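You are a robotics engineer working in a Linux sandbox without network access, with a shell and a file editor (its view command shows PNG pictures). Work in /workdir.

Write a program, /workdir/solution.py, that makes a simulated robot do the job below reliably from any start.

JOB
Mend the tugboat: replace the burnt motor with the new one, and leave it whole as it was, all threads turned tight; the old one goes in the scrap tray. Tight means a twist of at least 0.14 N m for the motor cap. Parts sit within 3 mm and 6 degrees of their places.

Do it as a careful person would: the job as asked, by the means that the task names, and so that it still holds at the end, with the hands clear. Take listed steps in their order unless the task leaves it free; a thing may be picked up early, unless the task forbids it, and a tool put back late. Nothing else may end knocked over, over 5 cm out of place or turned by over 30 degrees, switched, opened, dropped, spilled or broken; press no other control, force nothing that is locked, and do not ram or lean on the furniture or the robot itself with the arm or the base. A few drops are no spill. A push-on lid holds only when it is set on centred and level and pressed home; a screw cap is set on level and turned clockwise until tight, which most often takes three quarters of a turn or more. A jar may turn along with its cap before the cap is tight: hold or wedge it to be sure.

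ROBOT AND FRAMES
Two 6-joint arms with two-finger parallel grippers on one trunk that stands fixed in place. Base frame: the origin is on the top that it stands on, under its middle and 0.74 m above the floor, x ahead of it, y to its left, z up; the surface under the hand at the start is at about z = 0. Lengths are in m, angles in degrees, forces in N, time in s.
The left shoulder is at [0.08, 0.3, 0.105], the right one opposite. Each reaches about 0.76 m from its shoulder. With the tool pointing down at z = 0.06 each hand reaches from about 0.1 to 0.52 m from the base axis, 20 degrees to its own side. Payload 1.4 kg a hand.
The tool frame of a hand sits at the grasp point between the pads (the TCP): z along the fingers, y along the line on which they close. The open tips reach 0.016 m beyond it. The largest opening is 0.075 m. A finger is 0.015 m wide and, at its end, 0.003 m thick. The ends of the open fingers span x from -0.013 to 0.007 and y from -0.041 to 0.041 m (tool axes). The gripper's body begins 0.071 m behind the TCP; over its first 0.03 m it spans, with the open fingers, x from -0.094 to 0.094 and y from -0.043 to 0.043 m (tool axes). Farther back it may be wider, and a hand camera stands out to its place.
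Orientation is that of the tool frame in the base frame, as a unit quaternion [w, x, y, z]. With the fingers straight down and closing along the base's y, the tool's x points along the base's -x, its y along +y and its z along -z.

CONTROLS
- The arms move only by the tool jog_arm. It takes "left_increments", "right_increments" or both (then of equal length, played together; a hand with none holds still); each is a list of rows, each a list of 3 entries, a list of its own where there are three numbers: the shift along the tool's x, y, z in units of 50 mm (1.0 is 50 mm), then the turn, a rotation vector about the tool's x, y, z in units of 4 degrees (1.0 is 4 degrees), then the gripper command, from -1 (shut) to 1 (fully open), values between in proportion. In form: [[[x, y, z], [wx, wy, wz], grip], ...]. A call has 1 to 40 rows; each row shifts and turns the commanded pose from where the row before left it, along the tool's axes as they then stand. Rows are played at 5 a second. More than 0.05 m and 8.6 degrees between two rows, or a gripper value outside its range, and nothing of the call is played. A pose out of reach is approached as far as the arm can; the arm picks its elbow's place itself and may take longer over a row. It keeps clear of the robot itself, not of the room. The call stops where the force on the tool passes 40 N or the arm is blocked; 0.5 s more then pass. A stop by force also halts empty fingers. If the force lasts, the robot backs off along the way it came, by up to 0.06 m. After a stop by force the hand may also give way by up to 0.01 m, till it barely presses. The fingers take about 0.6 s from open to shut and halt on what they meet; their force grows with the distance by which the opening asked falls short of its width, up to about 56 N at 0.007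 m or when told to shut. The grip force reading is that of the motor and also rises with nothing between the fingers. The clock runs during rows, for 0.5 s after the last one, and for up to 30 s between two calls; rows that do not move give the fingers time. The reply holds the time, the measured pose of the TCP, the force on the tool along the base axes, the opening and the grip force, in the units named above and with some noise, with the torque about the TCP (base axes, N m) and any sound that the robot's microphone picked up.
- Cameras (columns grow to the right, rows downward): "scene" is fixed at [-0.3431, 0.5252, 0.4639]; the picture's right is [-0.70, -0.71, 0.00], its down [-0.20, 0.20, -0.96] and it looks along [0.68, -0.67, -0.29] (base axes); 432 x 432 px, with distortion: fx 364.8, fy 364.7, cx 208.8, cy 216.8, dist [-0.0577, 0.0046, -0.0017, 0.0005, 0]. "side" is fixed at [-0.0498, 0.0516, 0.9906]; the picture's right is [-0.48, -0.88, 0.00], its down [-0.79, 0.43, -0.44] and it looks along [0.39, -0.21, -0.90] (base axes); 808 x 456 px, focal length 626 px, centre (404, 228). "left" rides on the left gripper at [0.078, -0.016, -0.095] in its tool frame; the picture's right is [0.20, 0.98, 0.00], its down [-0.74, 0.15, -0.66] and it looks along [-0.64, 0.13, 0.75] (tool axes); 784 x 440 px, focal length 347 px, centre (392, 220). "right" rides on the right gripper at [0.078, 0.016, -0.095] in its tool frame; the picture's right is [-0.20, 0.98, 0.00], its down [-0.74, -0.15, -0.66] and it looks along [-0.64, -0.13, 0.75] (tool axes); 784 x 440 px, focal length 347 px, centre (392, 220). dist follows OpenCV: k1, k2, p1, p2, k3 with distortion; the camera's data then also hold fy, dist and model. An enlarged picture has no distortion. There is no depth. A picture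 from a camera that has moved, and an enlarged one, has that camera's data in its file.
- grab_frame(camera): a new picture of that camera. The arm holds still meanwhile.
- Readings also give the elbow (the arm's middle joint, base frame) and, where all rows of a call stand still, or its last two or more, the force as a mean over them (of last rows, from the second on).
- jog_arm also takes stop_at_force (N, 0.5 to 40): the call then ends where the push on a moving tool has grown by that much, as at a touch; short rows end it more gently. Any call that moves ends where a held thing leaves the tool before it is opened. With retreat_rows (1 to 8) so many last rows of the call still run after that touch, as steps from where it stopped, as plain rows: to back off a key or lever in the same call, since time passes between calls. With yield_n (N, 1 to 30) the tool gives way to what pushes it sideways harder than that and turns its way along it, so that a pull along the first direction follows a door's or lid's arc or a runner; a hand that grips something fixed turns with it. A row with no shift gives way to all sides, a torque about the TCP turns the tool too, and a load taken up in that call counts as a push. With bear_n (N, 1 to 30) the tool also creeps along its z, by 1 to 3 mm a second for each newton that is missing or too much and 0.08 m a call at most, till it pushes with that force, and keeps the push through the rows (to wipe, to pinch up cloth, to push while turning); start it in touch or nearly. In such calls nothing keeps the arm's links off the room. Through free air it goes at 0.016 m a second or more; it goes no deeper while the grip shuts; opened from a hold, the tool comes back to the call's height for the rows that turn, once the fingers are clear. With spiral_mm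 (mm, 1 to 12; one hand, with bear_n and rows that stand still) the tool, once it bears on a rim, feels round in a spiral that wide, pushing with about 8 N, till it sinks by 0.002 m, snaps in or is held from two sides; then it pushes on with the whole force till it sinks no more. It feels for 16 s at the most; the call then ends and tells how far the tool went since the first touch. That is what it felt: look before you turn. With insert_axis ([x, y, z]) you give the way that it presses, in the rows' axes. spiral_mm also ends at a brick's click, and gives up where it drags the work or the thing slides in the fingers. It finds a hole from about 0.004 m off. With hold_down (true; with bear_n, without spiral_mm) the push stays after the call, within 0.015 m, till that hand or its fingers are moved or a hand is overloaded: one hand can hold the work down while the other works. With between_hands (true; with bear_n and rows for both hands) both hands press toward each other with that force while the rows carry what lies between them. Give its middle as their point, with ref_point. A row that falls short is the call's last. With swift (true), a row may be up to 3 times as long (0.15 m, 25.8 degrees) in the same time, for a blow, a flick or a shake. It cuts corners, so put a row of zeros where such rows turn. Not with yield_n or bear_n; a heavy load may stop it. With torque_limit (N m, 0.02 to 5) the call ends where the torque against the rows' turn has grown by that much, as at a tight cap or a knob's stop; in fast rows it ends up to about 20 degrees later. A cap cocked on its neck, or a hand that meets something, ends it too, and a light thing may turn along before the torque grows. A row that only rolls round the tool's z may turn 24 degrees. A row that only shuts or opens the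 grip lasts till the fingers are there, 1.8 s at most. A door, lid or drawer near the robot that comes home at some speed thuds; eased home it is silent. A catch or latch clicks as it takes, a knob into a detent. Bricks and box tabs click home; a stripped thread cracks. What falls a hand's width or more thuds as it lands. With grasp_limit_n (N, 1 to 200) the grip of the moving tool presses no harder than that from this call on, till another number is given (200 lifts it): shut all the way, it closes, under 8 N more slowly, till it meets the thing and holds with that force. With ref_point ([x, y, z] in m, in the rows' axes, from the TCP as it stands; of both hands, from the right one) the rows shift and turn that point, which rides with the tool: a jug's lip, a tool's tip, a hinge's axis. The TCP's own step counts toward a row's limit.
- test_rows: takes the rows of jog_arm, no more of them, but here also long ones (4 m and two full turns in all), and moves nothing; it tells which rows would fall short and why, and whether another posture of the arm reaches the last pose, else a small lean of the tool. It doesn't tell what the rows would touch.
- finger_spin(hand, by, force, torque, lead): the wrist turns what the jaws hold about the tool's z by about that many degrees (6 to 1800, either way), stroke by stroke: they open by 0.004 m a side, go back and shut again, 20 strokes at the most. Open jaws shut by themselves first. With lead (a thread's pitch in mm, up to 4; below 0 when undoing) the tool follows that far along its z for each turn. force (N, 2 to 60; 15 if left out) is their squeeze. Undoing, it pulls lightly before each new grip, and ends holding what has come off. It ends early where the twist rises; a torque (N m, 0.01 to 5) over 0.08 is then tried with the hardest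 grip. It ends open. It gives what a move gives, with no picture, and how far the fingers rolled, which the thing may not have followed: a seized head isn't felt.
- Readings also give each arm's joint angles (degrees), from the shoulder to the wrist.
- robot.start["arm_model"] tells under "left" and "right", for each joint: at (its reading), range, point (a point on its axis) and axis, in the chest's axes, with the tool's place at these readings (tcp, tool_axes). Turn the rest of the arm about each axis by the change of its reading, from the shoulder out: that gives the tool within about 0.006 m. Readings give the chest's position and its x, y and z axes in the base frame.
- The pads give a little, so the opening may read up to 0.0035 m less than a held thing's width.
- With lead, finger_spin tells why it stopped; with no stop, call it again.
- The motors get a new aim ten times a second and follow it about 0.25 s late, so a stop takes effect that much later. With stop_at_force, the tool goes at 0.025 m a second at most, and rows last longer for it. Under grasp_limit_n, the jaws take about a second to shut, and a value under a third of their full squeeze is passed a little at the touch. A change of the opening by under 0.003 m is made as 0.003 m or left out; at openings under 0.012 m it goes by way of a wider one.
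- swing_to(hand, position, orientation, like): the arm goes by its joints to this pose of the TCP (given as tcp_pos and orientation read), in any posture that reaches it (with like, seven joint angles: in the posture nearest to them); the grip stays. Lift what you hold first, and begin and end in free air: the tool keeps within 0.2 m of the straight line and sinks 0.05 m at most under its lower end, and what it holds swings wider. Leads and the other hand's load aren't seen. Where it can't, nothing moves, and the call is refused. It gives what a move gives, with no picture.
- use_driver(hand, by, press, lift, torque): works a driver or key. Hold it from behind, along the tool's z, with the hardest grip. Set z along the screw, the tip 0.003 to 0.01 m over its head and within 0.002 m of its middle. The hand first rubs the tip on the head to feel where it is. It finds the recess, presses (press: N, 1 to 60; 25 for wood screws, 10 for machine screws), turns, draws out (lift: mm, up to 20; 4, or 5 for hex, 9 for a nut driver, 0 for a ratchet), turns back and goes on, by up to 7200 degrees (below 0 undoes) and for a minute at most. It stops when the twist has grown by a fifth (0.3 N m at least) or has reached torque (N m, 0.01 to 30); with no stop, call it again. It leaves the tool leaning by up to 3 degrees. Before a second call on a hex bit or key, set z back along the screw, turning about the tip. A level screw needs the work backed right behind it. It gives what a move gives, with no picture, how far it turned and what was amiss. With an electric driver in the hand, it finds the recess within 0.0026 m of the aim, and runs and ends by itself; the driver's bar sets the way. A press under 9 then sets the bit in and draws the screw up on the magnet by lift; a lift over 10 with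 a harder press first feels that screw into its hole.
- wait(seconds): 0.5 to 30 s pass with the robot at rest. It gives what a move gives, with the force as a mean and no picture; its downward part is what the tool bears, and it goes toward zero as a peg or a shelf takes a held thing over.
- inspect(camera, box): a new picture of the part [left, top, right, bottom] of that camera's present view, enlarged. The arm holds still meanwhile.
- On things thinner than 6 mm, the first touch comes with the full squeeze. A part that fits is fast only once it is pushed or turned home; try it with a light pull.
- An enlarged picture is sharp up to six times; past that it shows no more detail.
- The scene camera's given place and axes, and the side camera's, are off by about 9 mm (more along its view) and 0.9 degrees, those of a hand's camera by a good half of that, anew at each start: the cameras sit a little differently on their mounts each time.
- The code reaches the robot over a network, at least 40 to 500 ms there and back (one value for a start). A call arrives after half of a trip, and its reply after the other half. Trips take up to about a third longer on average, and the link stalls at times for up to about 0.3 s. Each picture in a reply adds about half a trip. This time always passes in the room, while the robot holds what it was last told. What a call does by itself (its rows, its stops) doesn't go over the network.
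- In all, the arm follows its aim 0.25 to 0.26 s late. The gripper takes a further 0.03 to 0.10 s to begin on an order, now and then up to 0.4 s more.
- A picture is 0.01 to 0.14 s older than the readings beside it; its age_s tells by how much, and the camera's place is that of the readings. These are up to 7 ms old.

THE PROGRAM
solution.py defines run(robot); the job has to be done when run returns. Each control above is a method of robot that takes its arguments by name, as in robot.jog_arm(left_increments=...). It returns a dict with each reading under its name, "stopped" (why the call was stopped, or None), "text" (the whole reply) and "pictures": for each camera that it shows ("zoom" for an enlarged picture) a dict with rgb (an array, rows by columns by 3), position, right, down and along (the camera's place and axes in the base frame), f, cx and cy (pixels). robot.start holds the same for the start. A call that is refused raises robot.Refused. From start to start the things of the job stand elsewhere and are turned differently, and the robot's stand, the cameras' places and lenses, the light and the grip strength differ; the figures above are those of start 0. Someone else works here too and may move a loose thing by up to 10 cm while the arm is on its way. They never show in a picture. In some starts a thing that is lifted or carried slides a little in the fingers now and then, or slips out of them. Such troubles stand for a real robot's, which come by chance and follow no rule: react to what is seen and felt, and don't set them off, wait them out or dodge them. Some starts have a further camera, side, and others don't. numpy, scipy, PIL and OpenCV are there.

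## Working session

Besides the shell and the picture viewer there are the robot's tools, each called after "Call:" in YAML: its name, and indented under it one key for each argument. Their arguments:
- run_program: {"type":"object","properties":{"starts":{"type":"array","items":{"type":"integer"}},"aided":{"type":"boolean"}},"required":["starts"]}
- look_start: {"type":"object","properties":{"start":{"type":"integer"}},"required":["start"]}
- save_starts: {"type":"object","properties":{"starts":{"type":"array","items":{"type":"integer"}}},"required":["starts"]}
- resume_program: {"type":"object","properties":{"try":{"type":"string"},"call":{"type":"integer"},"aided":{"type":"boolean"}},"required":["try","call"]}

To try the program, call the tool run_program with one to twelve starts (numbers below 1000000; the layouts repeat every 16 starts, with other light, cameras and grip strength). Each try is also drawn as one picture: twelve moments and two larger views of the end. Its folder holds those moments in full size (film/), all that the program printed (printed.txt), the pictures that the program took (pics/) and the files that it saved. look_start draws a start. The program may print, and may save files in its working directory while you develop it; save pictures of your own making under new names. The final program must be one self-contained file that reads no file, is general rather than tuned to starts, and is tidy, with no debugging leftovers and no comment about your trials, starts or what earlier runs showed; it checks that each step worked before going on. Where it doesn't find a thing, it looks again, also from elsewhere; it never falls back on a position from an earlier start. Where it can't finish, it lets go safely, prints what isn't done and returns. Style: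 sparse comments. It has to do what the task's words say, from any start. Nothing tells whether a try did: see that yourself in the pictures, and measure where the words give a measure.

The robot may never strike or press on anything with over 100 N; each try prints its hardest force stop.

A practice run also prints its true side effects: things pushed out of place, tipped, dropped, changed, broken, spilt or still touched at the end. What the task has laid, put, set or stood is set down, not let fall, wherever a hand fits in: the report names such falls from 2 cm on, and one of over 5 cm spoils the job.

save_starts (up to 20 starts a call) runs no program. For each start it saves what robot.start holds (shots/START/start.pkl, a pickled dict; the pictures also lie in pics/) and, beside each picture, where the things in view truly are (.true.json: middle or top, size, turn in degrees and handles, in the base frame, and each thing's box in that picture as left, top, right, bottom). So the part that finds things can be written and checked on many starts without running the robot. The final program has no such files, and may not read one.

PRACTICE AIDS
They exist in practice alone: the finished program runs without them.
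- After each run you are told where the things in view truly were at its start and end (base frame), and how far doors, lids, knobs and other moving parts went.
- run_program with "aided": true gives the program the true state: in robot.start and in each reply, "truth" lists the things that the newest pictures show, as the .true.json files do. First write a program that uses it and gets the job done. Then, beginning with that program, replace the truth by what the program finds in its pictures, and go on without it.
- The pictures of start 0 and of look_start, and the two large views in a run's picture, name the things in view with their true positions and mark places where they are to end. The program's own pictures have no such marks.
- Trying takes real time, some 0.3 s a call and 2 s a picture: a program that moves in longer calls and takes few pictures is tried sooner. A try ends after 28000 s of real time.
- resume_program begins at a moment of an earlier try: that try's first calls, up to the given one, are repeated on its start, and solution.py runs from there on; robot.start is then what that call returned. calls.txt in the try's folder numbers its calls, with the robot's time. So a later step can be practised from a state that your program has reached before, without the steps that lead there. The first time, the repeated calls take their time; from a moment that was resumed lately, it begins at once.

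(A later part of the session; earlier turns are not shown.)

```bash
cd /workdir; cat src/h_job.py
```

```text
# Moving and finding

class Worker(Planner):
    """Moves the arms, finds things, and takes and sets down parts."""
    ROUND_BOAT = [(0, -0.12, 0), (0.18, -0.05, 0), (-0.18, -0.05, 0), (0, 0.07, 0), (0.15, -0.24, 0), (-0.15, -0.24, 0),
                  (0.3, 0, 0), (-0.3, 0, 0)]

    def go(self, arm, goal):
        if self.busy not in (None, arm):
            self.go(self.busy, self.busy.posture(self.PARK))
        self.busy = arm
        if arm.chain.room(goal) < 0:
            raise Mishap('a pose is out of reach')
        arm.follow(self.route(arm, goal))

    def scan(self, arm, q):
        """Looks from a high posture for the boat, the free mat and whatever is missing."""
        try:
            self.go(arm, q)
        except Mishap as mishap:
            return print(f'A look was left out: {mishap}.')
        view = self.picture(arm)
        if arm.glimpses:
            view = self.calibrate(arm, view)
        if arm.glimpses:
            return
        if self.boat.local is None:
            if not self.search(arm, view, self.boat):
                return
            for part in (self.old, self.cap, self.cabin):
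                part.put(self.boat.T @ part.seat, self.boat)
        if self.see(arm, self.boat, view=view) and not arm.load:
            self.fixtures = []
            self.chart.add(self.blocked(view, arm), inv(arm.camera) @ self.boat.T)
            self.fixtures = self.chart.leaflets() + self.clutter
        for thing in self.things:
            if thing.local is None and arm.sighted and not self.search(arm, view, thing):
                if thing.last is not None and norm((thing.last - self.boat.place)[:2]) < 0.06:
                    self.search_seat(arm, thing)

    def survey(self):
        for arm in self.arms:
            arm.glimpses.append(self.picture(arm).img)
            arm.follow(joint_line(arm.q, arm.posture(self.PARK)))
            arm.glimpses.append(self.picture(arm).img)
        for swivel in (6, 28, 45):
            for arm in self.arms:
                if arm.glimpses or self.boat.local is None:
                    self.scan(arm, arm.posture([swivel, -20, 104, 81, 46, 106]))
        if self.boat.local is None:
            raise Trouble('the boat was not found')
        for arm in self.arms * 2:
            if not arm.sighted:
                self.look(self.boat.place * [1, 1, 0], [arm])
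        for place in self.ROUND_BOAT[:3]:
            if not self.chart.shows(place):
                self.look(apply(self.boat.T, place))
        self.find(self.tray)
        self.find(self.new)
        self.clutter = self.chart.clutter(self.boat, [self.tray, self.new])
        self.fixtures = self.chart.leaflets() + self.clutter
        note('leaflet', self.fixtures[0][1][:2, 3] * 1e3, self.fixtures[0][0].v[[0, -1], 0])

    def look(self, place, arms=None):
        """Scans from the best lookout of any hand that is free to go there."""
        arms = arms or ([self.busy] if self.busy.load else [arm for arm in self.arms if arm.sighted])
        views = [self.lookout(arm, place) for arm in arms]
        best = np.argmin([off + 0.1 * (arm is not self.busy) for arm, (off, _) in zip(arms, views)])
        note('look', place, arms[best].side, round(views[best][0], 2), views[best][1].round())
        if views[best][0] < 1:
            self.scan(arms[best], views[best][1])

    def find(self, thing):
        """Looks for a missing thing where it last was, then all round the boat."""
        places = ([] if thing.last is None else [thing.last * [1, 1, 0]]) + list(apply(self.boat.T, self.ROUND_BOAT))
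        for place in places * 2:
            if thing.local is None:
                self.look(place)
        if thing.local is None:
            raise Trouble(f'the {thing.name} was not found')

    def watch(self, arm, thing, loose=0.003):
        """Looks at a thing from close by, and stops the step if it is not where it was."""
        before = thing.T
        if thing.on is not None and not self.see(arm, self.boat):
            raise Mishap('the boat could not be made out')
        there = self.see(arm, thing, loose) if thing.on is None else self.measure(arm, thing)
        if not there and thing.on is not arm:
            thing.lose()
        if not there or thing.on is None and np.greater(gap(before, thing.T), (0.015, 12)).any():
            raise Mishap(f'the {thing.name} is not where it was')

    def steer(self, arm, thing, tool, tolerance, tries=5):
        """Brings the tool to the pose tool(), which each look at the thing corrects."""
        for _ in range(tries):
            arm.land(tool())
            if gap(arm.T, tool())[0] > 0.015:
                raise Mishap('something is in the way')
            self.watch(arm, thing)
            miss = (tool() @ inv(arm.T) - np.eye(4)) @ np.r_[thing.place, 1]
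            note('steer', thing.name, miss[:3] * 1e3, round(gap(arm.T, tool())[1], 1))
            if norm(miss[:3] * [1, 1, 0.7]) < tolerance and gap(arm.T, tool())[1] < 1000 * tolerance + 0.5:
                break

    def reach(self, arm, part, grasp):
        """Brings the open fingers down round a part."""
        def tool(height):
            return lambda: shift(z=height) @ self.upright(part) @ grasp

        arm.fingers(part.opening)
        self.go(arm, arm.ik(tool(part.rise)()))
        self.watch(arm, part, 0.012)
        self.steer(arm, part, tool(part.rise - 0.012), 0.003, 3)
        self.steer(arm, part, tool(0), 0.0014)

    def upright(self, part):
        """A part's pose; over its seat, without the little lean that measuring it leaves."""
        if part.on is not self.boat or not part.straight:
            return part.T
        return self.boat.T @ pose(rz(heading(part.local[:3, 0])), part.local[:3, 3])

    def clasp(self, arm, part):
        arm.fingers(0, part.force)
        note('clasp', part.name, arm.width, round(part.width(arm.T), 4))
        if not -0.006 < arm.width - part.width(arm.T) < 0.002:
            self.let_go(arm, part)
            raise Mishap(f'the fingers missed the {part.name}')

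    def lift(self, arm, part, grasp):
        above = shift(z=part.rise) @ self.upright(part) @ grasp
        arm.load, part.on, part.local, self.boat.model = part, arm, inv(grasp), self.boat.hull
        arm.line(above, 0.006, free=False)
        if abs(arm.T[2, 3] - above[2, 3]) > 0.015:
            self.let_go(arm, part, self.boat)
            raise Mishap(f'the {part.name} did not come up')

    def let_go(self, arm, part, on=None):
        if arm.load:
            arm.load = None
            part.put(part.T, on)
        arm.fingers(part.opening)
        self.raise_hand(arm, part.rise)

    @staticmethod
    def raise_hand(arm, height):
        path = arm.ik(between(arm.T, shift(z=height) @ arm.T, 0.008)[1:])
        arm.follow(path[np.cumprod(arm.chain.room(path) > -1) > 0])

    def set_down(self, arm, T, tray=None):
        """Lowers the held part until it bears on the table or the tray, and checks that it stays."""
        part = arm.load
        self.go(arm, arm.ik(shift(z=part.rise) @ T @ inv(part.local)))
        if tray:
            within = inv(tray.T) @ T
            self.watch(arm, tray, 0.012)
            T = tray.T @ within
        else:
            self.see(arm, self.boat)
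        self.measure(arm, part)
        arm.line(shift(z=0.007) @ T @ inv(part.local))
        for depth in (0.005, 0.01, 0.015):
            arm.line(shift(z=-depth) @ T @ inv(part.local), 0.004, free=False)
            if part.T[2, 3] - T[2, 3] + depth > 0.0035:
                break
        note('set', part.name, untwist(T, part.T) * 1e3, arm.force)
        T = pose(T[:3, :3], [*part.T[:2, 3], T[2, 3]])
        self.let_go(arm, part)
        part.put(T)
        self.watch(arm, part, 0.005)


# The job

class Job(Worker):
    snapped = False

    def insert(self, arm, T):
        """Lowers the held part into its seat. Where it lands on the rim, the next try aims off by that much."""
        part, seat, trim = arm.load, inv(self.boat.T) @ T, np.zeros(2)

        def tool(height, offset=(0, 0)):
            return lambda: self.boat.T @ shift(*offset, height) @ seat @ inv(part.local)

        self.go(arm, arm.ik(tool(part.rise)()))
        self.watch(arm, part)
        self.steer(arm, part, tool(part.rise - 0.008), 0.003, 3)
        self.steer(arm, part, tool(part.rim + 0.004), 0.002, 2)
        for attempt in range(12):
            if part.height > part.rim - 0.0007 or attempt:
                arm.land(tool(part.rim - 0.004, trim + self.dice.normal(0, 0.0001 * attempt, 2))(), free=False)
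                self.watch(arm, part)
            miss = apply(inv(self.boat.T), part.T[:3, 3])[:2]
            note('insert', part.name, trim * 1e3, miss * 1e3, round(part.height * 1e3, 1), arm.force)
            if part.height < part.rim - 0.0007:
                arm.line(shift(z=min(part.sunk - 0.006 - part.height, -0.002)) @ arm.T, 0.004, free=False)
                self.watch(arm, part)
                note('insert', part.name, 'lowered', round(part.height * 1e3, 1), arm.force)
                if part.height < max(part.sunk, part.rim - 0.004):
                    break
            trim = trim - np.clip(miss, -0.003, 0.003) * max(0.3, 0.7 / (attempt + 1))
        else:
            raise Mishap(f'the {part.name} would not go in')
        if part is self.cabin:
            self.snap(arm)
        self.let_go(arm, part, self.boat)
        part.local = seat @ shift(z=min(part.height, part.sunk))
        self.watch(arm, part)
        note('seated', part.name, untwist(seat, part.local) * 1e3)
        if not self.holds(self.boat, part):
            raise Mishap(f'the {part.name} is not in its seat')

    def snap(self, arm):
        """Presses the cabin until it is heard to snap home."""
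        q, arm.heard = arm.q, ''
        for force in range(14, 44, 4):
            stopped = arm.send([arm.bearing(q, force)], 2)
            note('press', force, arm.force, arm.torque, arm.heard)
            if 'snap' in arm.heard or stopped or norm(arm.force) > 33:
                break
        arm.send([arm.q], 1)
        self.snapped = 'snap' in arm.heard
        if not self.snapped:
            raise Mishap('the cabin did not snap home')

    def holds(self, where, part):
        """Whether a part is in the boat, in the tray, or (for None) on the table."""
        if where is self.boat:
            return part.on is where and part.straight and part.height < part.sunk and (part is not self.cabin or self.snapped)
        return part.on is None and (where is None or (abs(apply(inv(where.T), part.place)[:2]) < [0.046, 0.036]).all())

    def targets(self, part, where):
        if where is None:
            return self.spots(part, UPRIGHT if part.round else SPINS, 10)
        self.find(where)
        poses = part.seat[None] if where is self.boat else shift(z=0.004) @ part.rests
        return where.T @ poses, 1 - poses[:, 2, 2]

    def carry(self, part, where):
        """Takes a part one leg of the way to where it belongs; tells whether it was there already."""
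        if self.holds(where, part):
            return True
        arm = part.on
        final = targets, extra = self.targets(part, where)
        if arm not in self.arms:
            arm, tool, targets, extra = self.choose(part, *final)
            grasp = inv(part.T) @ tool
            self.reach(arm, part, grasp)
            self.clasp(arm, part)
            self.lift(arm, part, grasp)
        T = self.target(arm, targets, extra) if self.measure(arm, part) else None
        if T is None:
            self.put_aside(arm)
        elif targets is final[0] and where is self.boat:
            self.insert(arm, T)
        else:
            self.set_down(arm, T, where if targets is final[0] else None)
        return False

    def put_aside(self, arm):
        T = self.target(arm, *self.spots(arm.load, arm.load.rests, 10))
        if T is None:
            raise Trouble(f'no place was found for the {arm.load.name}')
        self.set_down(arm, T)

    def turn(self, sense):
        """Turns the cap stroke by stroke: off (1) until it can be lifted, or on (-1) until it stops
        and the fingers slide round it, which takes well over the twist that is asked. Tells whether it is down."""
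        cap, (arm, grasp, angles) = self.cap, self.stroke()
        angles = angles[::sense]
        climb = (angles - angles[0]) / 360 * cap.PITCH

        def tool(angle, height):
            return self.boat.T @ pose(rz(angle), shift(z=height)[..., :3, 3]) @ cap.seat @ grasp

        cap.local, hard = pose(rz(angles[0]), cap.local[:3, 3]), 0
        self.reach(arm, cap, grasp)
        for _ in range(int(1.6 * cap.THREAD / abs(climb[-1])) + 2):
            height = np.clip(cap.height, 0, cap.THREAD)
            self.clasp(arm, cap)
            for piece in np.array_split(np.arange(len(angles)), 1 if sense > 0 else len(angles) // 7 + 1):
                arm.follow(arm.ik(tool(angles[piece], height + climb[piece] + 0.002 * sense)), free=False)
                angle, end = angles[piece[-1]], np.clip(height + climb[piece[-1]], 0, cap.THREAD)
                hard = hard + 1 + (arm.torque[2] > 0.45) if sense < 0 and arm.torque[2] > 0.3 else 0
                note('stroked', sense, angle, round(cap.height * 1e3, 1), arm.torque, arm.force, (untwist(tool(angle, end), arm.T)[:3] * 1e3).round(1))
                if hard > 1:
                    break
            if sense > 0 and end > cap.THREAD - 0.0015:
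                arm.line(tool(angle, end + 0.011), 0.004, free=False)
                rose = arm.T[2, 3] - tool(angle, end)[2, 3]
                note('pulled', rose * 1e3, arm.force)
                if rose > 0.005:
                    cap.local = pose(rz(angle)) @ cap.seat @ shift(z=end)
                    self.lift(arm, cap, grasp)
                    return False
            cap.local = pose(rz(angles[0])) @ cap.seat @ shift(z=end)
            if hard > 1:
                self.let_go(arm, cap)
                self.watch(arm, cap)
                note('seated', 'cap', cap.height * 1e3)
                return cap.height < 0.003
            arm.line(tool(angle, end), free=False)
            arm.fingers(cap.opening)
            arm.follow(arm.ik(tool(angles[::-2], end)))
            self.steer(arm, cap, lambda: tool(angles[0], np.clip(cap.height, 0, cap.THREAD)), 0.0014)
        raise Mishap('the cap did not come off' if sense > 0 else 'the cap did not get tight')

    def take_cap_off(self):
        if self.cap.on is self.boat and self.cap.straight:
            self.turn(1)
        return self.carry(self.cap, None)

    def screw_cap_on(self):
        """A cap that jams on its way down is taken off, to be set on anew."""
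        return self.carry(self.cap, self.boat) and (self.turn(-1) or self.turn(1))

    def persist(self, part, action):
        """Repeats an action, finding its part again where need be, until it tells that it is done."""
        for _ in range(10):
            try:
                self.find(part)
                if action():
                    return
            except Mishap as mishap:
                print(f'Trying again: {mishap}.')
                self.busy.barred.append(self.busy.q)
                if not self.busy.load:
                    self.busy.fingers(part.opening)
                self.raise_hand(self.busy, part.rise)
        raise Trouble(f'the {part.name} gave too much trouble')

    def bring(self, part, where):
        self.persist(part, lambda: self.carry(part, where))

    def leave(self):
        """Sets down what is still held and takes the hand away."""
        if self.busy and self.busy.load:
            self.put_aside(self.busy)
        if self.busy:
            self.go(self.busy, self.busy.posture(self.PARK))

    def steps(self):
        return [('find the boat, the tray and the new motor', self.survey),
                ('take the cabin off', lambda: self.bring(self.cabin, None)),
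                ('take the cap off', lambda: self.persist(self.cap, self.take_cap_off)),
                ('put the burnt motor in the tray', lambda: self.bring(self.old, self.tray)),
                ('put the new motor in', lambda: self.bring(self.new, self.boat)),
                ('screw the cap on tight', lambda: self.persist(self.cap, self.screw_cap_on)),
                ('put the cabin back', lambda: self.bring(self.cabin, self.boat))]


def run(robot):
    job = Job(robot)
    left = job.steps()
    try:
        while left:
            note('STEP', left[0][0])
            left[0][1]()
            left.pop(0)
        print('The tugboat is mended.')
    except (Trouble, robot.Refused) as trouble:
        print(f'Stopped: {trouble}. Not done: ' + '; '.join(name for name, _ in left) + '.')
    try:
        job.leave()
    except (Trouble, robot.Refused) as trouble:
        print(f'The hands could not be taken away: {trouble}.')
```

```bash
cd /workdir; cat src/e_things.py src/f_sight.py
```

```text
# Things

SPINS = pose(rz(np.arange(0, 360, 15)))
UPRIGHT = np.eye(4)[None]


def lying(length, radius):
    return SPINS @ pose(ry(-90), [length / 2, 0, radius])


def leaning(leans, point, pad):
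    """Tool poses that put a point of the pads on a point of a thing, leaning about the closing line."""
    return pose(ry(leans) @ DOWN, point) @ shift(*np.negative(pad))


class Thing:
    """Something that rests on the table, sits in the boat or rides in a hand."""
    hue, ground, round = 0, ANY, False

    def __init__(self, name, shape, grain, rests):
        self.name, (self.model, self.bulk), self.grain, self.rests = name, shape, grain, rests
        self.corners = np.concatenate([solid.v for solid in self.bulk])
        self.middle = (self.corners.min(0) + self.corners.max(0)) / 2
        self.radius = norm(self.corners - self.middle, axis=1).max()
        self.mark, self.on, self.local, self.last = self.middle, None, None, None

    @property
    def T(self):
        return self.local if self.on is None else self.on.T @ self.local

    @property
    def place(self):
        return apply(self.T, self.middle)

    def put(self, T, on=None):
        T = T if on is None else inv(on.T) @ T
        self.on, self.local = on, pose(rotv(logr(T[:3, :3])), T[:3, 3])

    def clearance(self, places):
        """How far places on the table are from its footprint."""
        hull = ConvexHull(apply(self.T, self.corners)[:, :2]).equations
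        return (places[:, :2] @ hull[:, :2].T + hull[:, 2]).max(1)

    def lose(self):
        self.last, self.on, self.local = self.place, None, None


class Boat(Thing):
    """Its cabin belongs to its model until that is lifted off."""
    ground = MAT

    def __init__(self):
        self.hull, bulk = boat_model()
        cabin = [Solid(apply(Cabin.seat, s.v) * 1000, s.colour) for s in cabin_model()[0]]
        super().__init__('boat', (self.hull + cabin, bulk), 0.001, SPINS)
        self.mark = np.array([0, 0, 0.092])


class Part(Thing):
    """A thing that the hand takes. Over its seat in the boat it comes to lie below the height sunk,
    clears the rim at the height rim, and everything else at the height rise."""

    def drawbacks(self, grasps, eye):
        return 0

    def width(self, tool):
        """How wide it is between the fingers of a tool at this pose."""
        return np.ptp(apply(inv(tool) @ self.T, np.concatenate([s.v for s in self.model]))[:, 1])

    @property
    def height(self):
        """How far it stands above its seat."""
        return self.T[2, 3] - self.seat[2, 3]

    @property
    def straight(self):
        """On the boat: whether it stands upright over its seat."""
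        return norm(self.local[:2, 3]) < 0.004 and self.local[2, 2] > 0.99

    def alike(self, poses):
        """All poses in which it looks as in these."""
        return (poses[:, None] @ SPINS).reshape(-1, 4, 4) if self.round else poses


class Cabin(Part):
    opening, force, seat, sunk, rim, rise = 0.075, 35, shift(z=0.044), 0.0026, 0.005, 0.053

    def __init__(self):
        super().__init__('cabin', cabin_model(), 0.0006, SPINS)
        self.mark = np.array([0, 0, 0.048])
        grasps = leaning(np.arange(-20, 31, 10), self.mark - [0, 0, 0.0014], [-0.009, 0, -0.005])
        self.grasps = np.r_[grasps, pose(rz(180)) @ grasps]


class Cap(Part):
    opening, force, seat, sunk, rim, rise = 0.06, 25, shift(z=0.056), 0.0075, 0.01, 0.035
    hue, round = 2, True
    PITCH, THREAD = 0.002, 0.006

    def __init__(self):
        super().__init__('cap', cap_model(), 0.0005, np.r_[UPRIGHT, lying(0.029, 0.0196)])
        flat = np.array([50, 60, 75, 90, 105, 120])
        self.grasps = leaning(np.r_[-20, -10, 0, 10, 20, 30, 45, flat, -flat], [0, 0, 0.018], [0, 0, 0.005])

    def drawbacks(self, grasps, eye):
        """The flat grasps are meant for a cap that lies on its side."""
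        return 2.0 * (grasps[:, 2, 2] > -0.67)


class Motor(Part):
    opening, force, seat, sunk, rim, rise = 0.042, 40, shift(z=0.0454), 0.004, 0.0136, 0.034
    hue, round = None, True

    def __init__(self, name, can, end):
        super().__init__(name, motor_model(can, end), 0.0004, np.r_[UPRIGHT, lying(0.0352, 0.012)])
        self.shiny = can is ANY
        leans = np.array([-45, -30, -15, 0, 15, 30, 45, 52, 60, 75, 90, 105, 120])
        leans = np.r_[leans, -leans[leans > 50]]
        grasps = leaning(leans, [0, 0, 0], [0.0015, 0, 0.011])
        lowest = apply(grasps, [[0.007, 0, 0.016], [-0.005, 0, 0.016]])[..., 2].min(-1)
        by_the_ends = pose(ry(90) @ rz(np.array([-90, 90])), [0, 0, 0.0176]) @ grasps[3]
        self.grasps = np.r_[shift(z=np.where(abs(leans) <= 60, 0.024 - lowest, 0.021)) @ grasps, by_the_ends]

    def drawbacks(self, grasps, eye):
        """A shiny motor is hard to measure when it is seen along its axis."""
        sight = apply(grasps, eye[:3, 3]) - self.middle
        return 8 * self.shiny * np.exp(-(np.arccos(abs(sight[:, 2]) / norm(sight, axis=1)) / 0.3) ** 2)


# Seeing

class Sight:
    """Where the things are. One Kalman filter holds the doubt about each arm's lasting and passing
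    joint offsets, about the boat's pose and about the loose thing that is being looked at."""
    DRIFT = 0.3
    IN_HAND = np.array([0.003, 0.0006, 0.003, 0.015, 0.1, 0.015])
    IN_SEAT = np.array([0.0007, 0.0007, 0.004, 0.02, 0.02, 0.01])
    ASKEW = np.array([0.004, 0.004, 0.004, 0.12, 0.12, 0.12])

    def __init__(self, robot):
        self.robot = robot
        self.arms = [Arm(robot, 'right'), Arm(robot, 'left')]
        self.tray = Thing('tray', tray_model(), 0.001, SPINS[:12])
        self.boat, self.cabin, self.cap = Boat(), Cabin(), Cap()
        self.old, self.new = Motor('burnt motor', (0.35, 0.2, 0.12), BROWN), Motor('new motor', ANY, CREAM)
        self.things = [self.boat, self.tray, self.cabin, self.cap, self.old, self.new]
        self.doubt = np.diag(([2.0 ** 2] * 6 + [self.DRIFT ** 2] * 6) * 2 + [0.0] * 12)
        self.chart, self.fixtures, self.clutter = Chart(), [], []

    def bodies(self, *but):
        known = [(s, t.T) for t in self.things if t not in but and t.local is not None for s in t.bulk]
        return known + [(s, self.boat.T @ T) for s, T in self.fixtures]

    def picture(self, arm, thing=None, T=None):
        """A picture from the hand, enlarged round a small thing (at its pose or at T)."""
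        half = 392
        if thing not in (None, self.boat):
            P = apply(inv(arm.camera) @ (thing.T if T is None else T), thing.middle)
            half = float(np.clip(347 * (1.9 * thing.radius + 0.02) / max(P[2], 0.05), 66, 392))
        if half > 250:
            reply = self.robot.grab_frame(camera=arm.side)
        else:
            size = np.array([half, half * 440 / 784])
            middle = np.clip(P[:2] / P[2] * 347 + [392, 220], size, [784, 440] - size)
            reply = self.robot.inspect(camera=arm.side, box=np.r_[middle - size, middle + size].tolist())
        picture = next(iter(reply['pictures'].values()))
        self.wander(arm)
        view = View(np.float32(picture['rgb']) * arm.gain, picture['f'], np.array([picture['cx'], picture['cy']]) - 0.5)
        return self.blocked(view, arm, thing)

    def blocked(self, view, arm, *but):
        if self.boat in but and self.boat.model is not self.boat.hull:
            but += (self.cabin,)
        view.blocks = [(s, inv(arm.eye)) for s in hand_model(arm.width, 1.0)]
        view.blocks += [(s, inv(arm.camera) @ T) for s, T in self.bodies(*but)]
        return view

    def wander(self, arm):
        """The passing offsets fade as the posture changes."""
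        kept = np.exp(-norm((arm.q - arm.looked_from) * [1, 1, 1, 1, 1, 0.3]) / 40)
        i = 12 * self.arms.index(arm) + np.arange(6, 12)
        self.doubt[i] *= kept
        self.doubt[:, i] *= kept
        self.doubt[i, i] += self.DRIFT ** 2 * (1 - kept ** 2) + 0.1 ** 2
        arm.drift, arm.looked_from = arm.drift * kept, arm.q

    def calibrate(self, arm, view):
        """Finds the camera's mount from the open fingers, and its exposure from the brightest things."""
        arm.glimpses.append(view.img)
        gain = np.float32(0.85 / np.percentile(view.img, 90, axis=(0, 1)))
        fingers = View(np.max(arm.glimpses, 0) * gain, view.f, view.c)
        spread = np.diag([0.005 ** 2] * 3 + [0.006 ** 2] * 3)
        fit = Fit(fingers, hand_model(arm.width), inv(arm.eye), spread, STEEL, inv(arm.eye), (20, 16, 12, 8, 5, 3, 2))
        note('eye', arm.side, round(fit.share, 2), fit.count, untwist(inv(arm.eye), fit.T) * 1e3)
        if fit.share > 0.5:
            arm.eye, arm.gain, arm.glimpses = inv(fit.T), arm.gain * gain, []
        return View(view.img * gain, view.f, view.c)

    @staticmethod
    def refine(view, thing, guess, spread):
        """Fits a thing's model, from coarse to fine, searching as far as the spread calls for."""
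        scale = view.f / max(apply(guess, thing.middle)[2], 0.05)
        coarse, start = view.shrunk(scale * thing.grain), guess
        J = jacobian(lambda x: twist(guess, x) @ shift(*thing.middle), 6)[:3]
        reach = min(2.2 * np.sqrt(np.linalg.eigvalsh(J @ spread @ J.T)[-1]), 0.04) * scale * coarse.f / view.f
        if reach > 5:
            start = slide(coarse, thing.model, guess, thing.ground, min(reach, 44))[1]
        fit = Fit(coarse, thing.model, guess, spread, thing.ground, start, (6, 4, 3))
        return Fit(view.shrunk(scale * thing.grain / 2), thing.model, guess, spread, thing.ground, fit.T, (4, 3, 2))

    def sight(self, arm, view, thing, T, loose=0.0):
        """Fits a thing that rests within about loose of T. The fit's accept() makes it known."""
        first, slot = 12 * self.arms.index(arm), 24 if thing is self.boat else 30
        doubt, mine = self.doubt.copy(), slice(slot, slot + 6)
        if loose:
            level = 1e-4 if thing is self.boat else 0.001
            doubt[mine] = doubt[:, mine] = 0
            spin = 1e-4 if thing.round and abs(T[2, 2]) > 0.9 else min(25 * loose, 0.2)
            doubt[mine, mine] = np.diag(np.square([loose, loose, level, 8 * level, 8 * level, spin]))
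        q = arm.q + arm.bias + arm.drift
        pick = np.zeros((12, 36))
        pick[:6, first:first + 12], pick[6:, mine] = np.tile(np.eye(6), 2), np.eye(6)

        def moved(x):
            return pose(rotv(x[9:]) @ T[:3, :3], T[:3, 3] + x[6:9])

        def seen(x):
            return inv(arm.chain.fk(q + x[:6]) @ arm.eye) @ moved(x)

        def accept():
            gain, x = doubt @ J.T @ np.linalg.inv(spread), np.zeros(36)
            for _ in range(3):
                x += gain @ untwist(seen(pick @ x), fit.T)
            note('see', thing.name, round(fit.share, 2), fit.count, (untwist(seen(np.zeros(12)), fit.T) * 1e3).round(1))
            self.doubt = doubt - gain @ (spread - fit.spread) @ gain.T
            self.doubt = (self.doubt + self.doubt.T) / 2
            for other, (bias, drift) in zip(self.arms, x[:24].reshape(2, 2, 6)):
                other.bias, other.drift = other.bias + bias, other.drift + drift
            if self.boat.local is not None:
                change = pose(rotv(x[27:30]), self.boat.T[:3, 3] + x[24:27]) @ pose(p=-self.boat.T[:3, 3])
                for other in self.things:
                    if other.on is None and other.local is not None:
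                        other.local = change @ other.local
            thing.put(moved(pick @ x))

        J = jacobian(seen, 12) @ pick
        spread = J @ doubt @ J.T
        fit = self.refine(view, thing, seen(np.zeros(12)), spread)
        fit.accept = accept
        return fit

    def see(self, arm, thing, loose=0.0, view=None):
        """Looks at a resting thing where it is thought to be; tells whether it is there."""
        view = self.blocked(view, arm, thing) if view else self.picture(arm, thing)
        fit = self.sight(arm, view, thing, thing.T, loose)
        if fit.share < 0.5 or fit.count < (40 if arm.sighted else 150):
            note('unseen', thing.name, round(fit.share, 2), fit.count)
            return False
        fit.accept()
        arm.sighted |= thing is self.boat
        return True

    def shifted(self, arm, view, part, T, pivot, sigma):
        """Fits a part that may have moved from T by about sigma, along and about the pivot's axes."""
        J = jacobian(lambda x: twist(pivot, x) @ inv(pivot) @ T, 6) * sigma
        return self.refine(view, part, inv(arm.camera) @ T, J @ J.T)

    def measure(self, arm, part, view=None):
        """Measures how a part sits in the hand or on the boat; tells whether it is there."""
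        view = self.blocked(view, arm, part) if view else self.picture(arm, part)
        held = part.on is arm
        pivot = arm.T if held else part.T
        sigma = self.IN_HAND if held else self.IN_SEAT if part.straight else self.ASKEW
        fit = self.shifted(arm, view, part, part.T, pivot, sigma)
        if held and fit.share < 0.55:
            turned = arm.T @ pose(ry(np.arange(-36, 37, 12))) @ part.local
            fits = [self.shifted(arm, view, part, T, pivot, sigma * [2, 1, 2, 1, 1, 1]) for T in turned]
            fit = max([fit] + [f for f in fits if f.share > 0.6], key=lambda f: f.share)
        note('measure', part.name, round(fit.share, 2), fit.count, (untwist(pivot, arm.camera @ fit.T @ inv(part.T) @ pivot) * 1e3).round(1))
        if fit.share > 0.55 and fit.count >= 30:
            part.put(arm.camera @ fit.T, part.on)
        return fit.share > 0.4 and (held or fit.whole)

    @staticmethod
    def matches(view, camera, thing, poses, reach):
        """Resting poses shifted onto the picture's edges, each with its score, the best first."""
        found = []
        for T in poses:
            score, turned = slide(view, thing.model, inv(camera) @ T, thing.ground, reach)
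            middle, ray = apply(T, thing.middle), apply(camera @ turned, thing.middle) - camera[:3, 3]
            found.append((score, pose(p=camera[:3, 3] + ray * (middle[2] - camera[2, 3]) / ray[2] - middle) @ T))
        return sorted(found, key=lambda f: -f[0])

    def search_seat(self, arm, part):
        """Looks for a part that has fallen back onto its seat, straight or askew; tells whether it was found."""
        seat, middle = self.boat.T @ part.seat, shift(*part.middle)
        turns = [rz(a) @ ry(tilt) for a in range(0, 360, 30) for tilt in (20, 45, 75)] if part.round else rz([-20, 20])
        poses = [seat, *(seat @ shift(z=part.rim) @ middle @ pose(np.r_[[np.eye(3)], turns]) @ inv(middle))]
        view = self.picture(arm, part, seat)
        coarse = view.shrunk(view.f / norm(arm.camera[:3, 3] - seat[:3, 3]) * part.grain * 1.5)
        slid = [slide(coarse, part.model, inv(arm.camera) @ T, ANY, 16) for T in poses]
        poses = poses[:2] + [arm.camera @ T for _, T in sorted(slid, key=lambda s: -s[0])[:6]]
        fit = max((self.shifted(arm, view, part, T, T @ middle, self.ASKEW) for T in poses), key=lambda f: f.share * f.whole)
        note('seat?', part.name, round(fit.share, 2), fit.count, (untwist(seat, arm.camera @ fit.T) * 1e3).round())
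        if fit.whole and fit.share > 0.62 and fit.count > 40:
            part.put(arm.camera @ fit.T, self.boat)
        return part.local is not None

    def search(self, arm, view, thing):
        """Looks for a thing anywhere on the table in a picture; tells whether it was found."""
        camera, view = arm.camera, self.blocked(view, arm, thing, self.tray if thing is self.old else None)
        size, marks, found = 0.024 * view.f / camera[2, 3], apply(thing.rests, thing.mark), []
        for uv in small_blobs(view, size) if thing.hue is None else coloured_blobs(view, size, thing.hue):
            ray = camera[:3, :3] @ view.rays(uv)
            places = camera[:3, 3] + ray * (marks[:, 2:] - camera[2, 3]) / min(ray[2], -0.2)
            near = self.boat.local is None or norm(places[0] - self.boat.place) < 0.42
            free = all(norm(places[0] - np.array(a)) > 0.75 * radius for a, _, radius in GUARDED)
            if near and free and norm(places[0]) < 0.65 and len(found) < 10:
                found.append(self.matches(view, camera, thing, pose(p=places - marks) @ thing.rests, 0.7 * size))
        found.sort(key=lambda f: -f[0][0])
        note('search', thing.name, [(round(f[0][0], 2), (f[0][1][:2, 3] * 1e3).round()) for f in found])
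        for tries in found[:3]:
            close = view
            if thing is not self.boat:
                close = self.picture(arm, thing, tries[0][1])
                coarse = close.shrunk(close.f / camera[2, 3] * thing.grain * 1.5)
                tries = self.matches(coarse, arm.camera, thing, [T for _, T in tries], 14)
            fit = max((self.sight(arm, close, thing, T, 0.02) for _, T in tries[:4]), key=lambda f: f.share)
            note('try', thing.name, round(fit.share, 2), fit.count)
            if fit.share > (0.62 if thing in (self.cap, self.old) else 0.7) and fit.count > (150 if thing is self.boat else 60):
                fit.accept()
                return True
        return False


class Chart:
    """The mat as the pictures show it, on a grid in the boat's frame."""
    CELL = 0.002

    def __init__(self):
        self.x, self.y = np.meshgrid(np.arange(-0.3, 0.3, self.CELL), np.arange(-0.2, 0.22, self.CELL))
        self.points = np.stack([self.x, self.y, 0 * self.x], -1)
        self.seen, self.bare = np.zeros((2,) + self.x.shape, bool)

    def add(self, view, T):
        uv = view.pixels(apply(T, self.points))
        seen = view.inside(uv) & (view.sample(uv, view.hidden(3)) == 0)
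        near = seen & (abs(self.x) < 0.15) & (abs(self.y + 0.02) < 0.09)
        if near.sum() > 500:
            colour = np.log(view.sample(uv) + 0.02)
            colour = (colour - np.median(colour[near], 0)) @ OPPONENT
            self.seen |= seen
            self.bare |= seen & (abs(colour[..., 0]) < 0.6) & (norm(colour[..., 1:], axis=-1) < 0.13)

    def shows(self, place):
        return self.seen[norm(self.points - place, axis=-1) < 0.06].mean() > 0.6

    def leaflets(self):
        """The leaflet stands where the mat ends behind the boat. The room on both sides is kept clear too."""
        strip = (self.y > 0.06) & (abs(self.x) < 0.22) & self.seen
        worth, best = np.where(self.bare[strip], 1, -4), (0, 0, 0.085)
        for yaw in range(-15, 16):
            depth = (self.points[strip] @ rz(yaw))[:, 1]
            sums, feet = np.histogram(depth, 160, (0.02, 0.18), weights=worth)
            best = max(best, (sums.cumsum().max(), yaw, max(feet[sums.cumsum().argmax() + 1], 0.08)))
        T = pose(rz(best[1])) @ shift(y=best[2])
        bare = cv2.erode(self.bare.astype(np.uint8), np.ones((7, 7), np.uint8)) > 0
        beyond = apply(inv(T), self.points[bare])
        beyond = beyond[beyond[:, 1] > 0.005, 0]
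        left, right = beyond[beyond < -0.04].max(initial=-0.4), beyond[beyond > 0.04].min(initial=0.4)
        return [(leaflet_model(1000 * left, 1000 * right), T), (leaflet_model(-900, -370), shift(y=0.12)),
                (leaflet_model(370, 900), shift(y=0.12)), (Solid(box(500, 900, -900, 900, 0, 900)), np.eye(4))]

    def clutter(self, boat, known):
        """Low bodies for what lies on the mat besides the known things."""
        mask = self.seen & ~self.bare & (abs(self.x) < 0.23) & (abs(self.y + 0.035) < 0.11)
        for thing in known:
            mask &= norm(self.points - apply(inv(boat.T), thing.place), axis=-1) > thing.radius + 0.004
        mask = cv2.morphologyEx(mask.astype(np.uint8), cv2.MORPH_OPEN, np.ones((7, 7), np.uint8))
        outlines, _ = cv2.findContours(mask, cv2.RETR_EXTERNAL, cv2.CHAIN_APPROX_SIMPLE)
        corners = [(cv2.boxPoints(cv2.minAreaRect(o)) * self.CELL + self.points[0, 0, :2]) * 1000 for o in outlines]
        note('clutter', [c.round().tolist() for c in corners])
        return [(Solid(prism(c, 0, 14)), np.eye(4)) for c in corners]

    def spots(self):
        """Places on the mat, and how far it is bare round each."""
        closed = cv2.morphologyEx(self.bare.astype(np.uint8), cv2.MORPH_CLOSE, np.ones((3, 3), np.uint8))
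        room = cv2.distanceTransform(closed, cv2.DIST_L2, 5) * self.CELL
        return self.points[::5, ::5].reshape(-1, 3), room[::5, ::5].ravel()
```

```bash
cd /workdir; cat src/g_plan.py src/b_arm.py
```

```text
# Planning

def off_segment(P, a, b):
    d = np.subtract(b, a)
    along = np.clip(((P - a) * d).sum(-1, keepdims=True) / (d * d).sum(-1, keepdims=True), 0, 1)
    return norm(P - a - along * d, axis=-1)


def joint_line(a, b):
    """Joint angles from a to b, one for each row."""
    return np.linspace(a, b, int(np.max(abs(b - a) / [3, 3, 4, 6, 7, 8])) + 2)[1:]


class Planner(Sight):
    """Chooses arms, grasps, places and ways that keep clear of everything known."""
    PARK = np.array([0, -30, 105, 82, 90, 0])

    def __init__(self, robot):
        super().__init__(robot)
        self.busy, self.dice = None, np.random.default_rng(0)

    def gaps(self, arm, q, width, *but):
        """Room round each ball of the hand and each corner of its load, in each posture."""
        balls = hand_balls(width, arm.eye)
        balls[:, 3] += 0.0005 + 0.03 * norm(balls[:, :3], axis=1)
        if arm.load and arm.load not in but:
            balls = np.r_[balls, np.pad(apply(arm.load.local, arm.load.corners), ((0, 0), (0, 1)))]
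        bones = arm.chain.bones(q)[:, :, None]
        P = np.concatenate([apply(arm.fk(q), balls[:, :3]), bones[:, 2]], 1)
        other = self.arms[arm is self.arms[0]]
        idle = other.posture(self.PARK) if other is self.busy else other.q
        limbs = [other.chain.base, *other.chain.bones(idle), other.fk(idle)[:3, 3]]
        rods = TRUNK + [(arm.chain.base, bones[:, 0], 0.045), (bones[:, 0], bones[:, 1], 0.04)]
        guarded = GUARDED + [(a, b, 0.095) for a, b in zip(limbs, limbs[1:])]
        room = P[..., 2]
        for a, b, radius in rods:
            room = np.minimum(room, off_segment(P, a, b) - radius)
        for solid, T in self.bodies(arm.load, *but):
            normals, offsets = solid.placed(T)
            room = np.minimum(room, np.max([P @ n + d for n, d in zip(normals, offsets)], 0))
        radii = np.r_[balls[:, 3], 0.05]
        guard = np.min([off_segment(P, a, b) - radius for a, b, radius in guarded], 0) - radii
        return np.minimum(room - radii, np.maximum(guard, 0.1 * guard))

    def costs(self, arm, part, poses, grasps):
        """How awkward each grasp is for each pose of a part; infinite where it cannot be done."""
        G = poses[:, None] @ grasps
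        cost, ok = np.full(G.shape[:2], np.inf), abs(G[..., 2, 1]) < 0.12
        q = arm.ik(shift(z=np.array([0, part.rise]))[:, None] @ G[ok])
        room = arm.chain.room(q).min(0)
        ok[ok], q, room = room > 2.5, q[:, room > 2.5], room[room > 2.5]
        gaps = np.minimum(*[self.gaps(arm, at, part.opening, part) for at in q])
        awkward = 6 / room + np.maximum(55 - q[0, :, 2], 0) / 25 + np.maximum(abs(q[0, :, 0]) - 50, 0) / 15 + 1 + G[ok][:, 2, 2]
        awkward += sum(3 * np.exp(-(norm(q[0] - at, axis=-1) / 25) ** 2) for at in arm.barred)
        tight = 0.25 * np.exp(-gaps / 0.007).sum(-1) + 4000 * np.maximum(-gaps.min(-1), 0)
        cost[ok] = np.where(gaps.min(-1) > -0.002, awkward + tight, np.inf)
        return cost + part.drawbacks(grasps, arm.eye)

    def ease(self, arm, part, poses):
        """Like costs, for the best of the poses that look alike."""
        cost = self.costs(arm, part, part.alike(poses), part.grasps)
        return cost.reshape(len(poses), -1, len(part.grasps)).min(1)

    def spots(self, part, rests, count):
        """Resting poses on bare mat, away from the well and the other things, the best first."""
        places, room = self.chart.spots()
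        places = apply(self.boat.T, places) * [1, 1, 0]
        others = [t for t in self.things if t is not part and t.local is not None and t.on is None]
        worth = sum(np.minimum(norm(places - t.place * [1, 1, 0], axis=1), 0.16 if t in (self.boat, self.new) else 0.12)
                    for t in others)
        for thing in others:
            room = np.minimum(room, thing.clearance(places))
        room = room - norm(part.corners[:, :2], axis=1).max()
        worth = (worth + 4 * np.minimum(room, 0.02)) * (room > 0.003)
        chosen = []
        for i in np.argsort(-worth):
            if worth[i] > 0 and len(chosen) < count and all(norm(places[i] - places[j]) > 0.04 for j in chosen):
                chosen.append(i)
        if not chosen:
            raise Trouble(f'there is no room for the {part.name}')
        poses = (pose(p=places[chosen])[:, None] @ rests).reshape(-1, 4, 4)
        return poses, np.repeat(25 * (worth.max() - worth[chosen]), len(rests))

    def choose(self, part, targets, extra):
        """The arm and tool pose that take a part to one of the targets most easily. If none can,
        the part first goes to a place from which another grasp can; that place is then the target."""
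        arms = [arm for arm in self.arms if arm.sighted]
        here = part.alike(part.T[None])
        take = np.array([self.costs(arm, part, here, part.grasps) + 0.3 * (arm is not self.busy) for arm in arms])
        give = np.array([(self.ease(arm, part, targets) + extra[:, None]).min(0, initial=np.inf) for arm in arms])
        total = take + give[:, None]
        if total.min() > 7:
            stops, detour = self.spots(part, part.rests, 10)
            ease = np.array([self.ease(arm, part, stops) for arm in arms])
            detour = detour + (ease + give[:, None]).min((0, 2)) + 3 + 3 * (stops[:, 2, 2] > 0.5)
            relay = take + (ease + detour[:, None]).min(1, initial=np.inf)[:, None]
            if relay.min() < total.min():
                total, targets, extra = relay, stops, detour
        if total.min() == np.inf:
            raise Mishap(f'no grasp was found for the {part.name}')
        a, spin, grasp = np.unravel_index(total.argmin(), total.shape)
        note('choose', part.name, arms[a].side, spin, grasp, round(total.min(), 1), round(take[a, spin, grasp], 1), len(targets))
        return arms[a], here[spin] @ part.grasps[grasp], targets, extra

    def target(self, arm, targets, extra):
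        """The pose, among the targets, in which the held part is set down most easily."""
        part = arm.load
        poses, grasp = part.alike(targets), inv(part.local)
        cost = self.costs(arm, part, poses, grasp[None])[:, 0] + np.repeat(extra, len(poses) // len(targets))
        cost += np.nan_to_num(abs(arm.ik(poses @ grasp) - arm.q).max(-1)) / 150
        note('target', part.name, round(cost.min(), 1), poses[cost.argmin(), :3, 3] * 1e3)
        return poses[cost.argmin()] if cost.min() < np.inf else None

    def stroke(self):
        """The arm, grasp and run of angles that turn the cap most easily."""
        angles, best = np.arange(0, 720, 5), (np.inf,)
        for arm in [arm for arm in self.arms if arm.sighted]:
            cost = self.costs(arm, self.cap, self.boat.T @ pose(rz(angles[:72])) @ Cap.seat, self.cap.grasps[:7])
            for grasp, column in zip(self.cap.grasps, np.tile(cost.T, 2)):
                for n in range(5, 41):
                    means = np.lib.stride_tricks.sliding_window_view(column, n).mean(1)
                    i = means.argmin()
                    total = means[i] + 120 / n + 0.3 * (arm is not self.busy)
                    if total < best[0]:
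                        best = total, arm, grasp, angles[i:i + n]
        if best[0] == np.inf:
            raise Trouble('the cap is out of reach')
        note('stroke', round(best[0], 1), best[1].side, np.degrees(np.arcsin(-best[2][0, 2])).round(), best[3][[0, -1]])
        return best[1:]

    def lookout(self, arm, place):
        """How poorly the best of many high postures shows a place, and that posture."""
        q = arm.posture(self.dice.uniform([-25, -40, 70, 50, 40, -115], [50, 10, 115, 90, 140, 115], (8000, 6)))
        camera = arm.fk(q) @ arm.eye
        P, ray = apply(inv(camera), place), place - camera[:, :3, 3]
        off = norm(P[:, :2] / np.maximum(P[:, 2:], 0.01) - [0, -0.27], axis=1) + abs(q - arm.q).max(1) / 1000
        off += 0.3 * norm(ray[:, :2], axis=1) / abs(ray[:, 2]) + np.maximum(0.3 + ray[:, 2], 0) * 3
        best = np.argsort(off + 9 * (arm.chain.room(q) < 3))[:100]
        off = off[best] + 9 * (self.gaps(arm, q[best], arm.width).min(-1) < 0.03)
        return off.min(), q[best[off.argmin()]]

    def route(self, arm, goal, strays=0):
        """Joint angles that lead to the goal, by way of raised or folded postures where need be."""
        nodes = [arm.q, goal]
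        for q in nodes[:2] + [(arm.q + goal) / 2]:
            near = [q + np.r_[0, k * (self.PARK - q)[1:4], 0, 0] for k in (0.3, 0.6, 1)]
            near += [q - [0, lift, 0, 0, 0, 0] for lift in (6, 13, 25) if q[1] - lift > -50]
            near += [*arm.ik(shift(z=[0.03, 0.07]) @ arm.fk(q))]
            near += [*self.dice.normal(q - [0, 8, 0, 0, 0, 0], [10, 10, 10, 20, 20, 25], (strays, 6))]
            nodes += [at for at in near if arm.chain.room(at) > 2 and self.gaps(arm, at[None], arm.width).min() > 0.008]
        floor = min(self.gaps(arm, np.array(nodes[:2]), arm.width).min() - 0.002, 0.004)
        cost = np.zeros((len(nodes),) * 2)
        for i, j in zip(*np.triu_indices(len(nodes), 1)):
            gaps = self.gaps(arm, joint_line(nodes[i], nodes[j]), arm.width).min(-1)
            cost[i, j] = (gaps.min() > floor) * (2 + (1 + 12 * np.maximum(1 - gaps / 0.03, 0) ** 2).sum())
            if j == 1 and gaps.min() > 0.025:
                break
        towards, i, path = shortest_path(cost, directed=False, indices=1, return_predecessors=True)[1], 0, []
        if towards[0] < 0 and strays:
            raise Mishap('no clear way was found')
        if towards[0] < 0:
            return self.route(arm, goal, 12)
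        while i != 1:
            path, i = path + list(joint_line(nodes[i], nodes[towards[i]])), towards[i]
        return path


# Arms

class Arm:
    """One arm. Its readings differ from the truth by joint offsets, which the looks estimate."""
    STILL = np.array([0.04, 0.05, 0.05, 0.08, 0.08, 0.2])
    RUN_UP = np.array([0.5, 0.7, 0.8, -1.0, 0.9, 0.7])
    STIFFNESS = np.array([80, 80, 80, 10, 10, 10])

    def __init__(self, robot, side):
        self.robot, self.side = robot, side
        self.chain = Chain(robot.start['arm_model'][side], np.array(robot.start['chest position']))
        self.read(robot.start)
        self.aim, self.lag, self.way = self.q, np.array([0.3, 1.0, 1.0, 1.2, 0.9, 0.6]), np.zeros(6)
        self.bias, self.drift, self.looked_from = np.zeros(6), np.zeros(6), self.q
        self.grip, self.load, self.heard, self.sighted, self.glimpses = 1.0, None, '', False, []
        self.guarded, self.barred = False, []
        picture = robot.start['pictures'][side]
        axes = Rot.from_matrix(np.transpose([picture[k] for k in ('right', 'down', 'along')]))
        self.eye, self.gain = inv(self.T) @ pose(axes.as_matrix(), picture['position']), np.float32(1 / 255)

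    def read(self, reply):
        s = self.side
        R = Rot.from_quat(np.roll(reply[s + '_orientation'], -1)).as_matrix()
        self.q = self.chain.ik(pose(R, reply[s + '_tcp_pos']))
        self.width = reply[s + '_gripper_width']
        self.force, self.torque = np.array(reply[s + '_ft_force']), np.array(reply[s + '_wrist_torque'])

    @property
    def T(self):
        return self.fk(self.q)

    @property
    def camera(self):
        return self.T @ self.eye

    def fk(self, q):
        return self.chain.fk(q + self.bias + self.drift)

    def ik(self, T):
        return self.chain.ik(T) - self.bias - self.drift

    def posture(self, q):
        """The right arm's joint angles, mirrored for the left one."""
        return np.array(q, float) if self.side == 'right' else np.multiply(q, [-1, 1, 1, 1, -1, -1]) + [0, 0, 0, 0, 180, 0]

    def send(self, aims, rest=0, **options):
        """Plays joint aims as rows; returns why the motion stopped, if it did."""
        rows, stopped, told = [], None, ''
        for q in aims:
            D = untwist(self.chain.fk(self.aim), self.chain.fk(q))
            n = int(max(norm(D[:3]) / 0.048, norm(D[3:]) / 0.145)) + 1
            rows += [[(rotv(-D[3:] * i / n) @ D[:3] / n / 0.05).tolist(), (np.degrees(D[3:]) / n / 4).tolist(), self.grip]
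                     for i in range(n)]
            self.aim = q
        rows += [[[0, 0, 0], [0, 0, 0], self.grip]] * rest
        while rows and not stopped:
            reply = self.robot.jog_arm(**{self.side + '_increments': rows[:40]}, **options)
            self.read(reply)
            rows, stopped, told = rows[40:], reply['stopped'], told + reply['text']
        self.heard = ''.join(line for line in told.split('\n') if 'heard' in line) or self.heard
        self.guarded = 'would meet' in told
        if stopped or 'out of reach' in told:
            self.aim = self.q
        if self.load and self.width < self.load.width(self.T) - 0.008:
            thing, self.load = self.load, None
            thing.lose()
            raise Mishap(f'the {thing.name} slipped out of the fingers')
        return stopped

    def follow(self, path, free=True):
        """Runs along joint angles, leading each joint by the lag that its friction causes. In free air
        the lead is taken off at the end, and what is still missed corrects the idea of the commanded pose."""
        start = at = self.q
        lead, way, aims = np.clip(self.aim - at, -self.lag, self.lag), self.way, []
        for q in path:
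            moving = abs(q - at) > self.STILL
            way = np.where(moving, np.sign(q - at), way)
            lead, at = np.where(moving, way * self.lag, lead), np.where(moving, q, at)
            aims.append(np.clip(at + lead, self.chain.lo + 0.3, self.chain.hi - 0.3))
        if self.send(aims + aims[-1:] * 2 + [at] * free):
            raise Mishap('the arm was stopped on its way')
        if free and self.aim is at:
            miss = (at - self.q) * (at != start)
            note('miss', miss) if abs(miss).max() > 1.5 else 0
            small = np.clip(miss, -0.5, 0.5)
            self.lag = np.clip(self.lag + 0.2 * small * way * (way == -self.way), 0.1, 2.0)
            self.aim = at - np.clip(miss, -2, 2) + 0.35 * small
        self.way = way

    def line(self, T, step=0.012, free=True):
        path = self.ik(between(self.T, T, step)[1:])
        if self.chain.room(path).min() < -4:
            raise Mishap('a pose is out of reach')
        self.follow(path, free)

    def land(self, T, free=True):
        """Comes down onto a pose with a run-up of every joint, as a short step would stick or jump."""
        q = self.ik(T)
        path = self.ik(between(self.T, self.fk(q - self.RUN_UP))[1:]) if self.chain.room(q) > -2 else q[None]
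        if self.chain.room(path).min() < -2:
            raise Mishap('a pose is out of reach')
        self.follow([*path, path[-1], q], free)
        if self.guarded:
            self.barred += [q, q]
            raise Mishap('the hand would meet the robot')

    def bearing(self, q, force):
        """The aim that pushes straight down with a force, without a twist, from the posture q."""
        sinks = (self.fk(q)[2, 3] - self.fk(q + 1e-3 * np.eye(6))[:, 2, 3]) / np.radians(1e-3)
        return q + np.degrees(force * sinks / self.STIFFNESS)

    def fingers(self, width, force=200):
        self.grip = float(np.clip(width / 0.0375 - 1, -1, 1))
        self.send([self.q], 2 if width else 6, grasp_limit_n=force)
```

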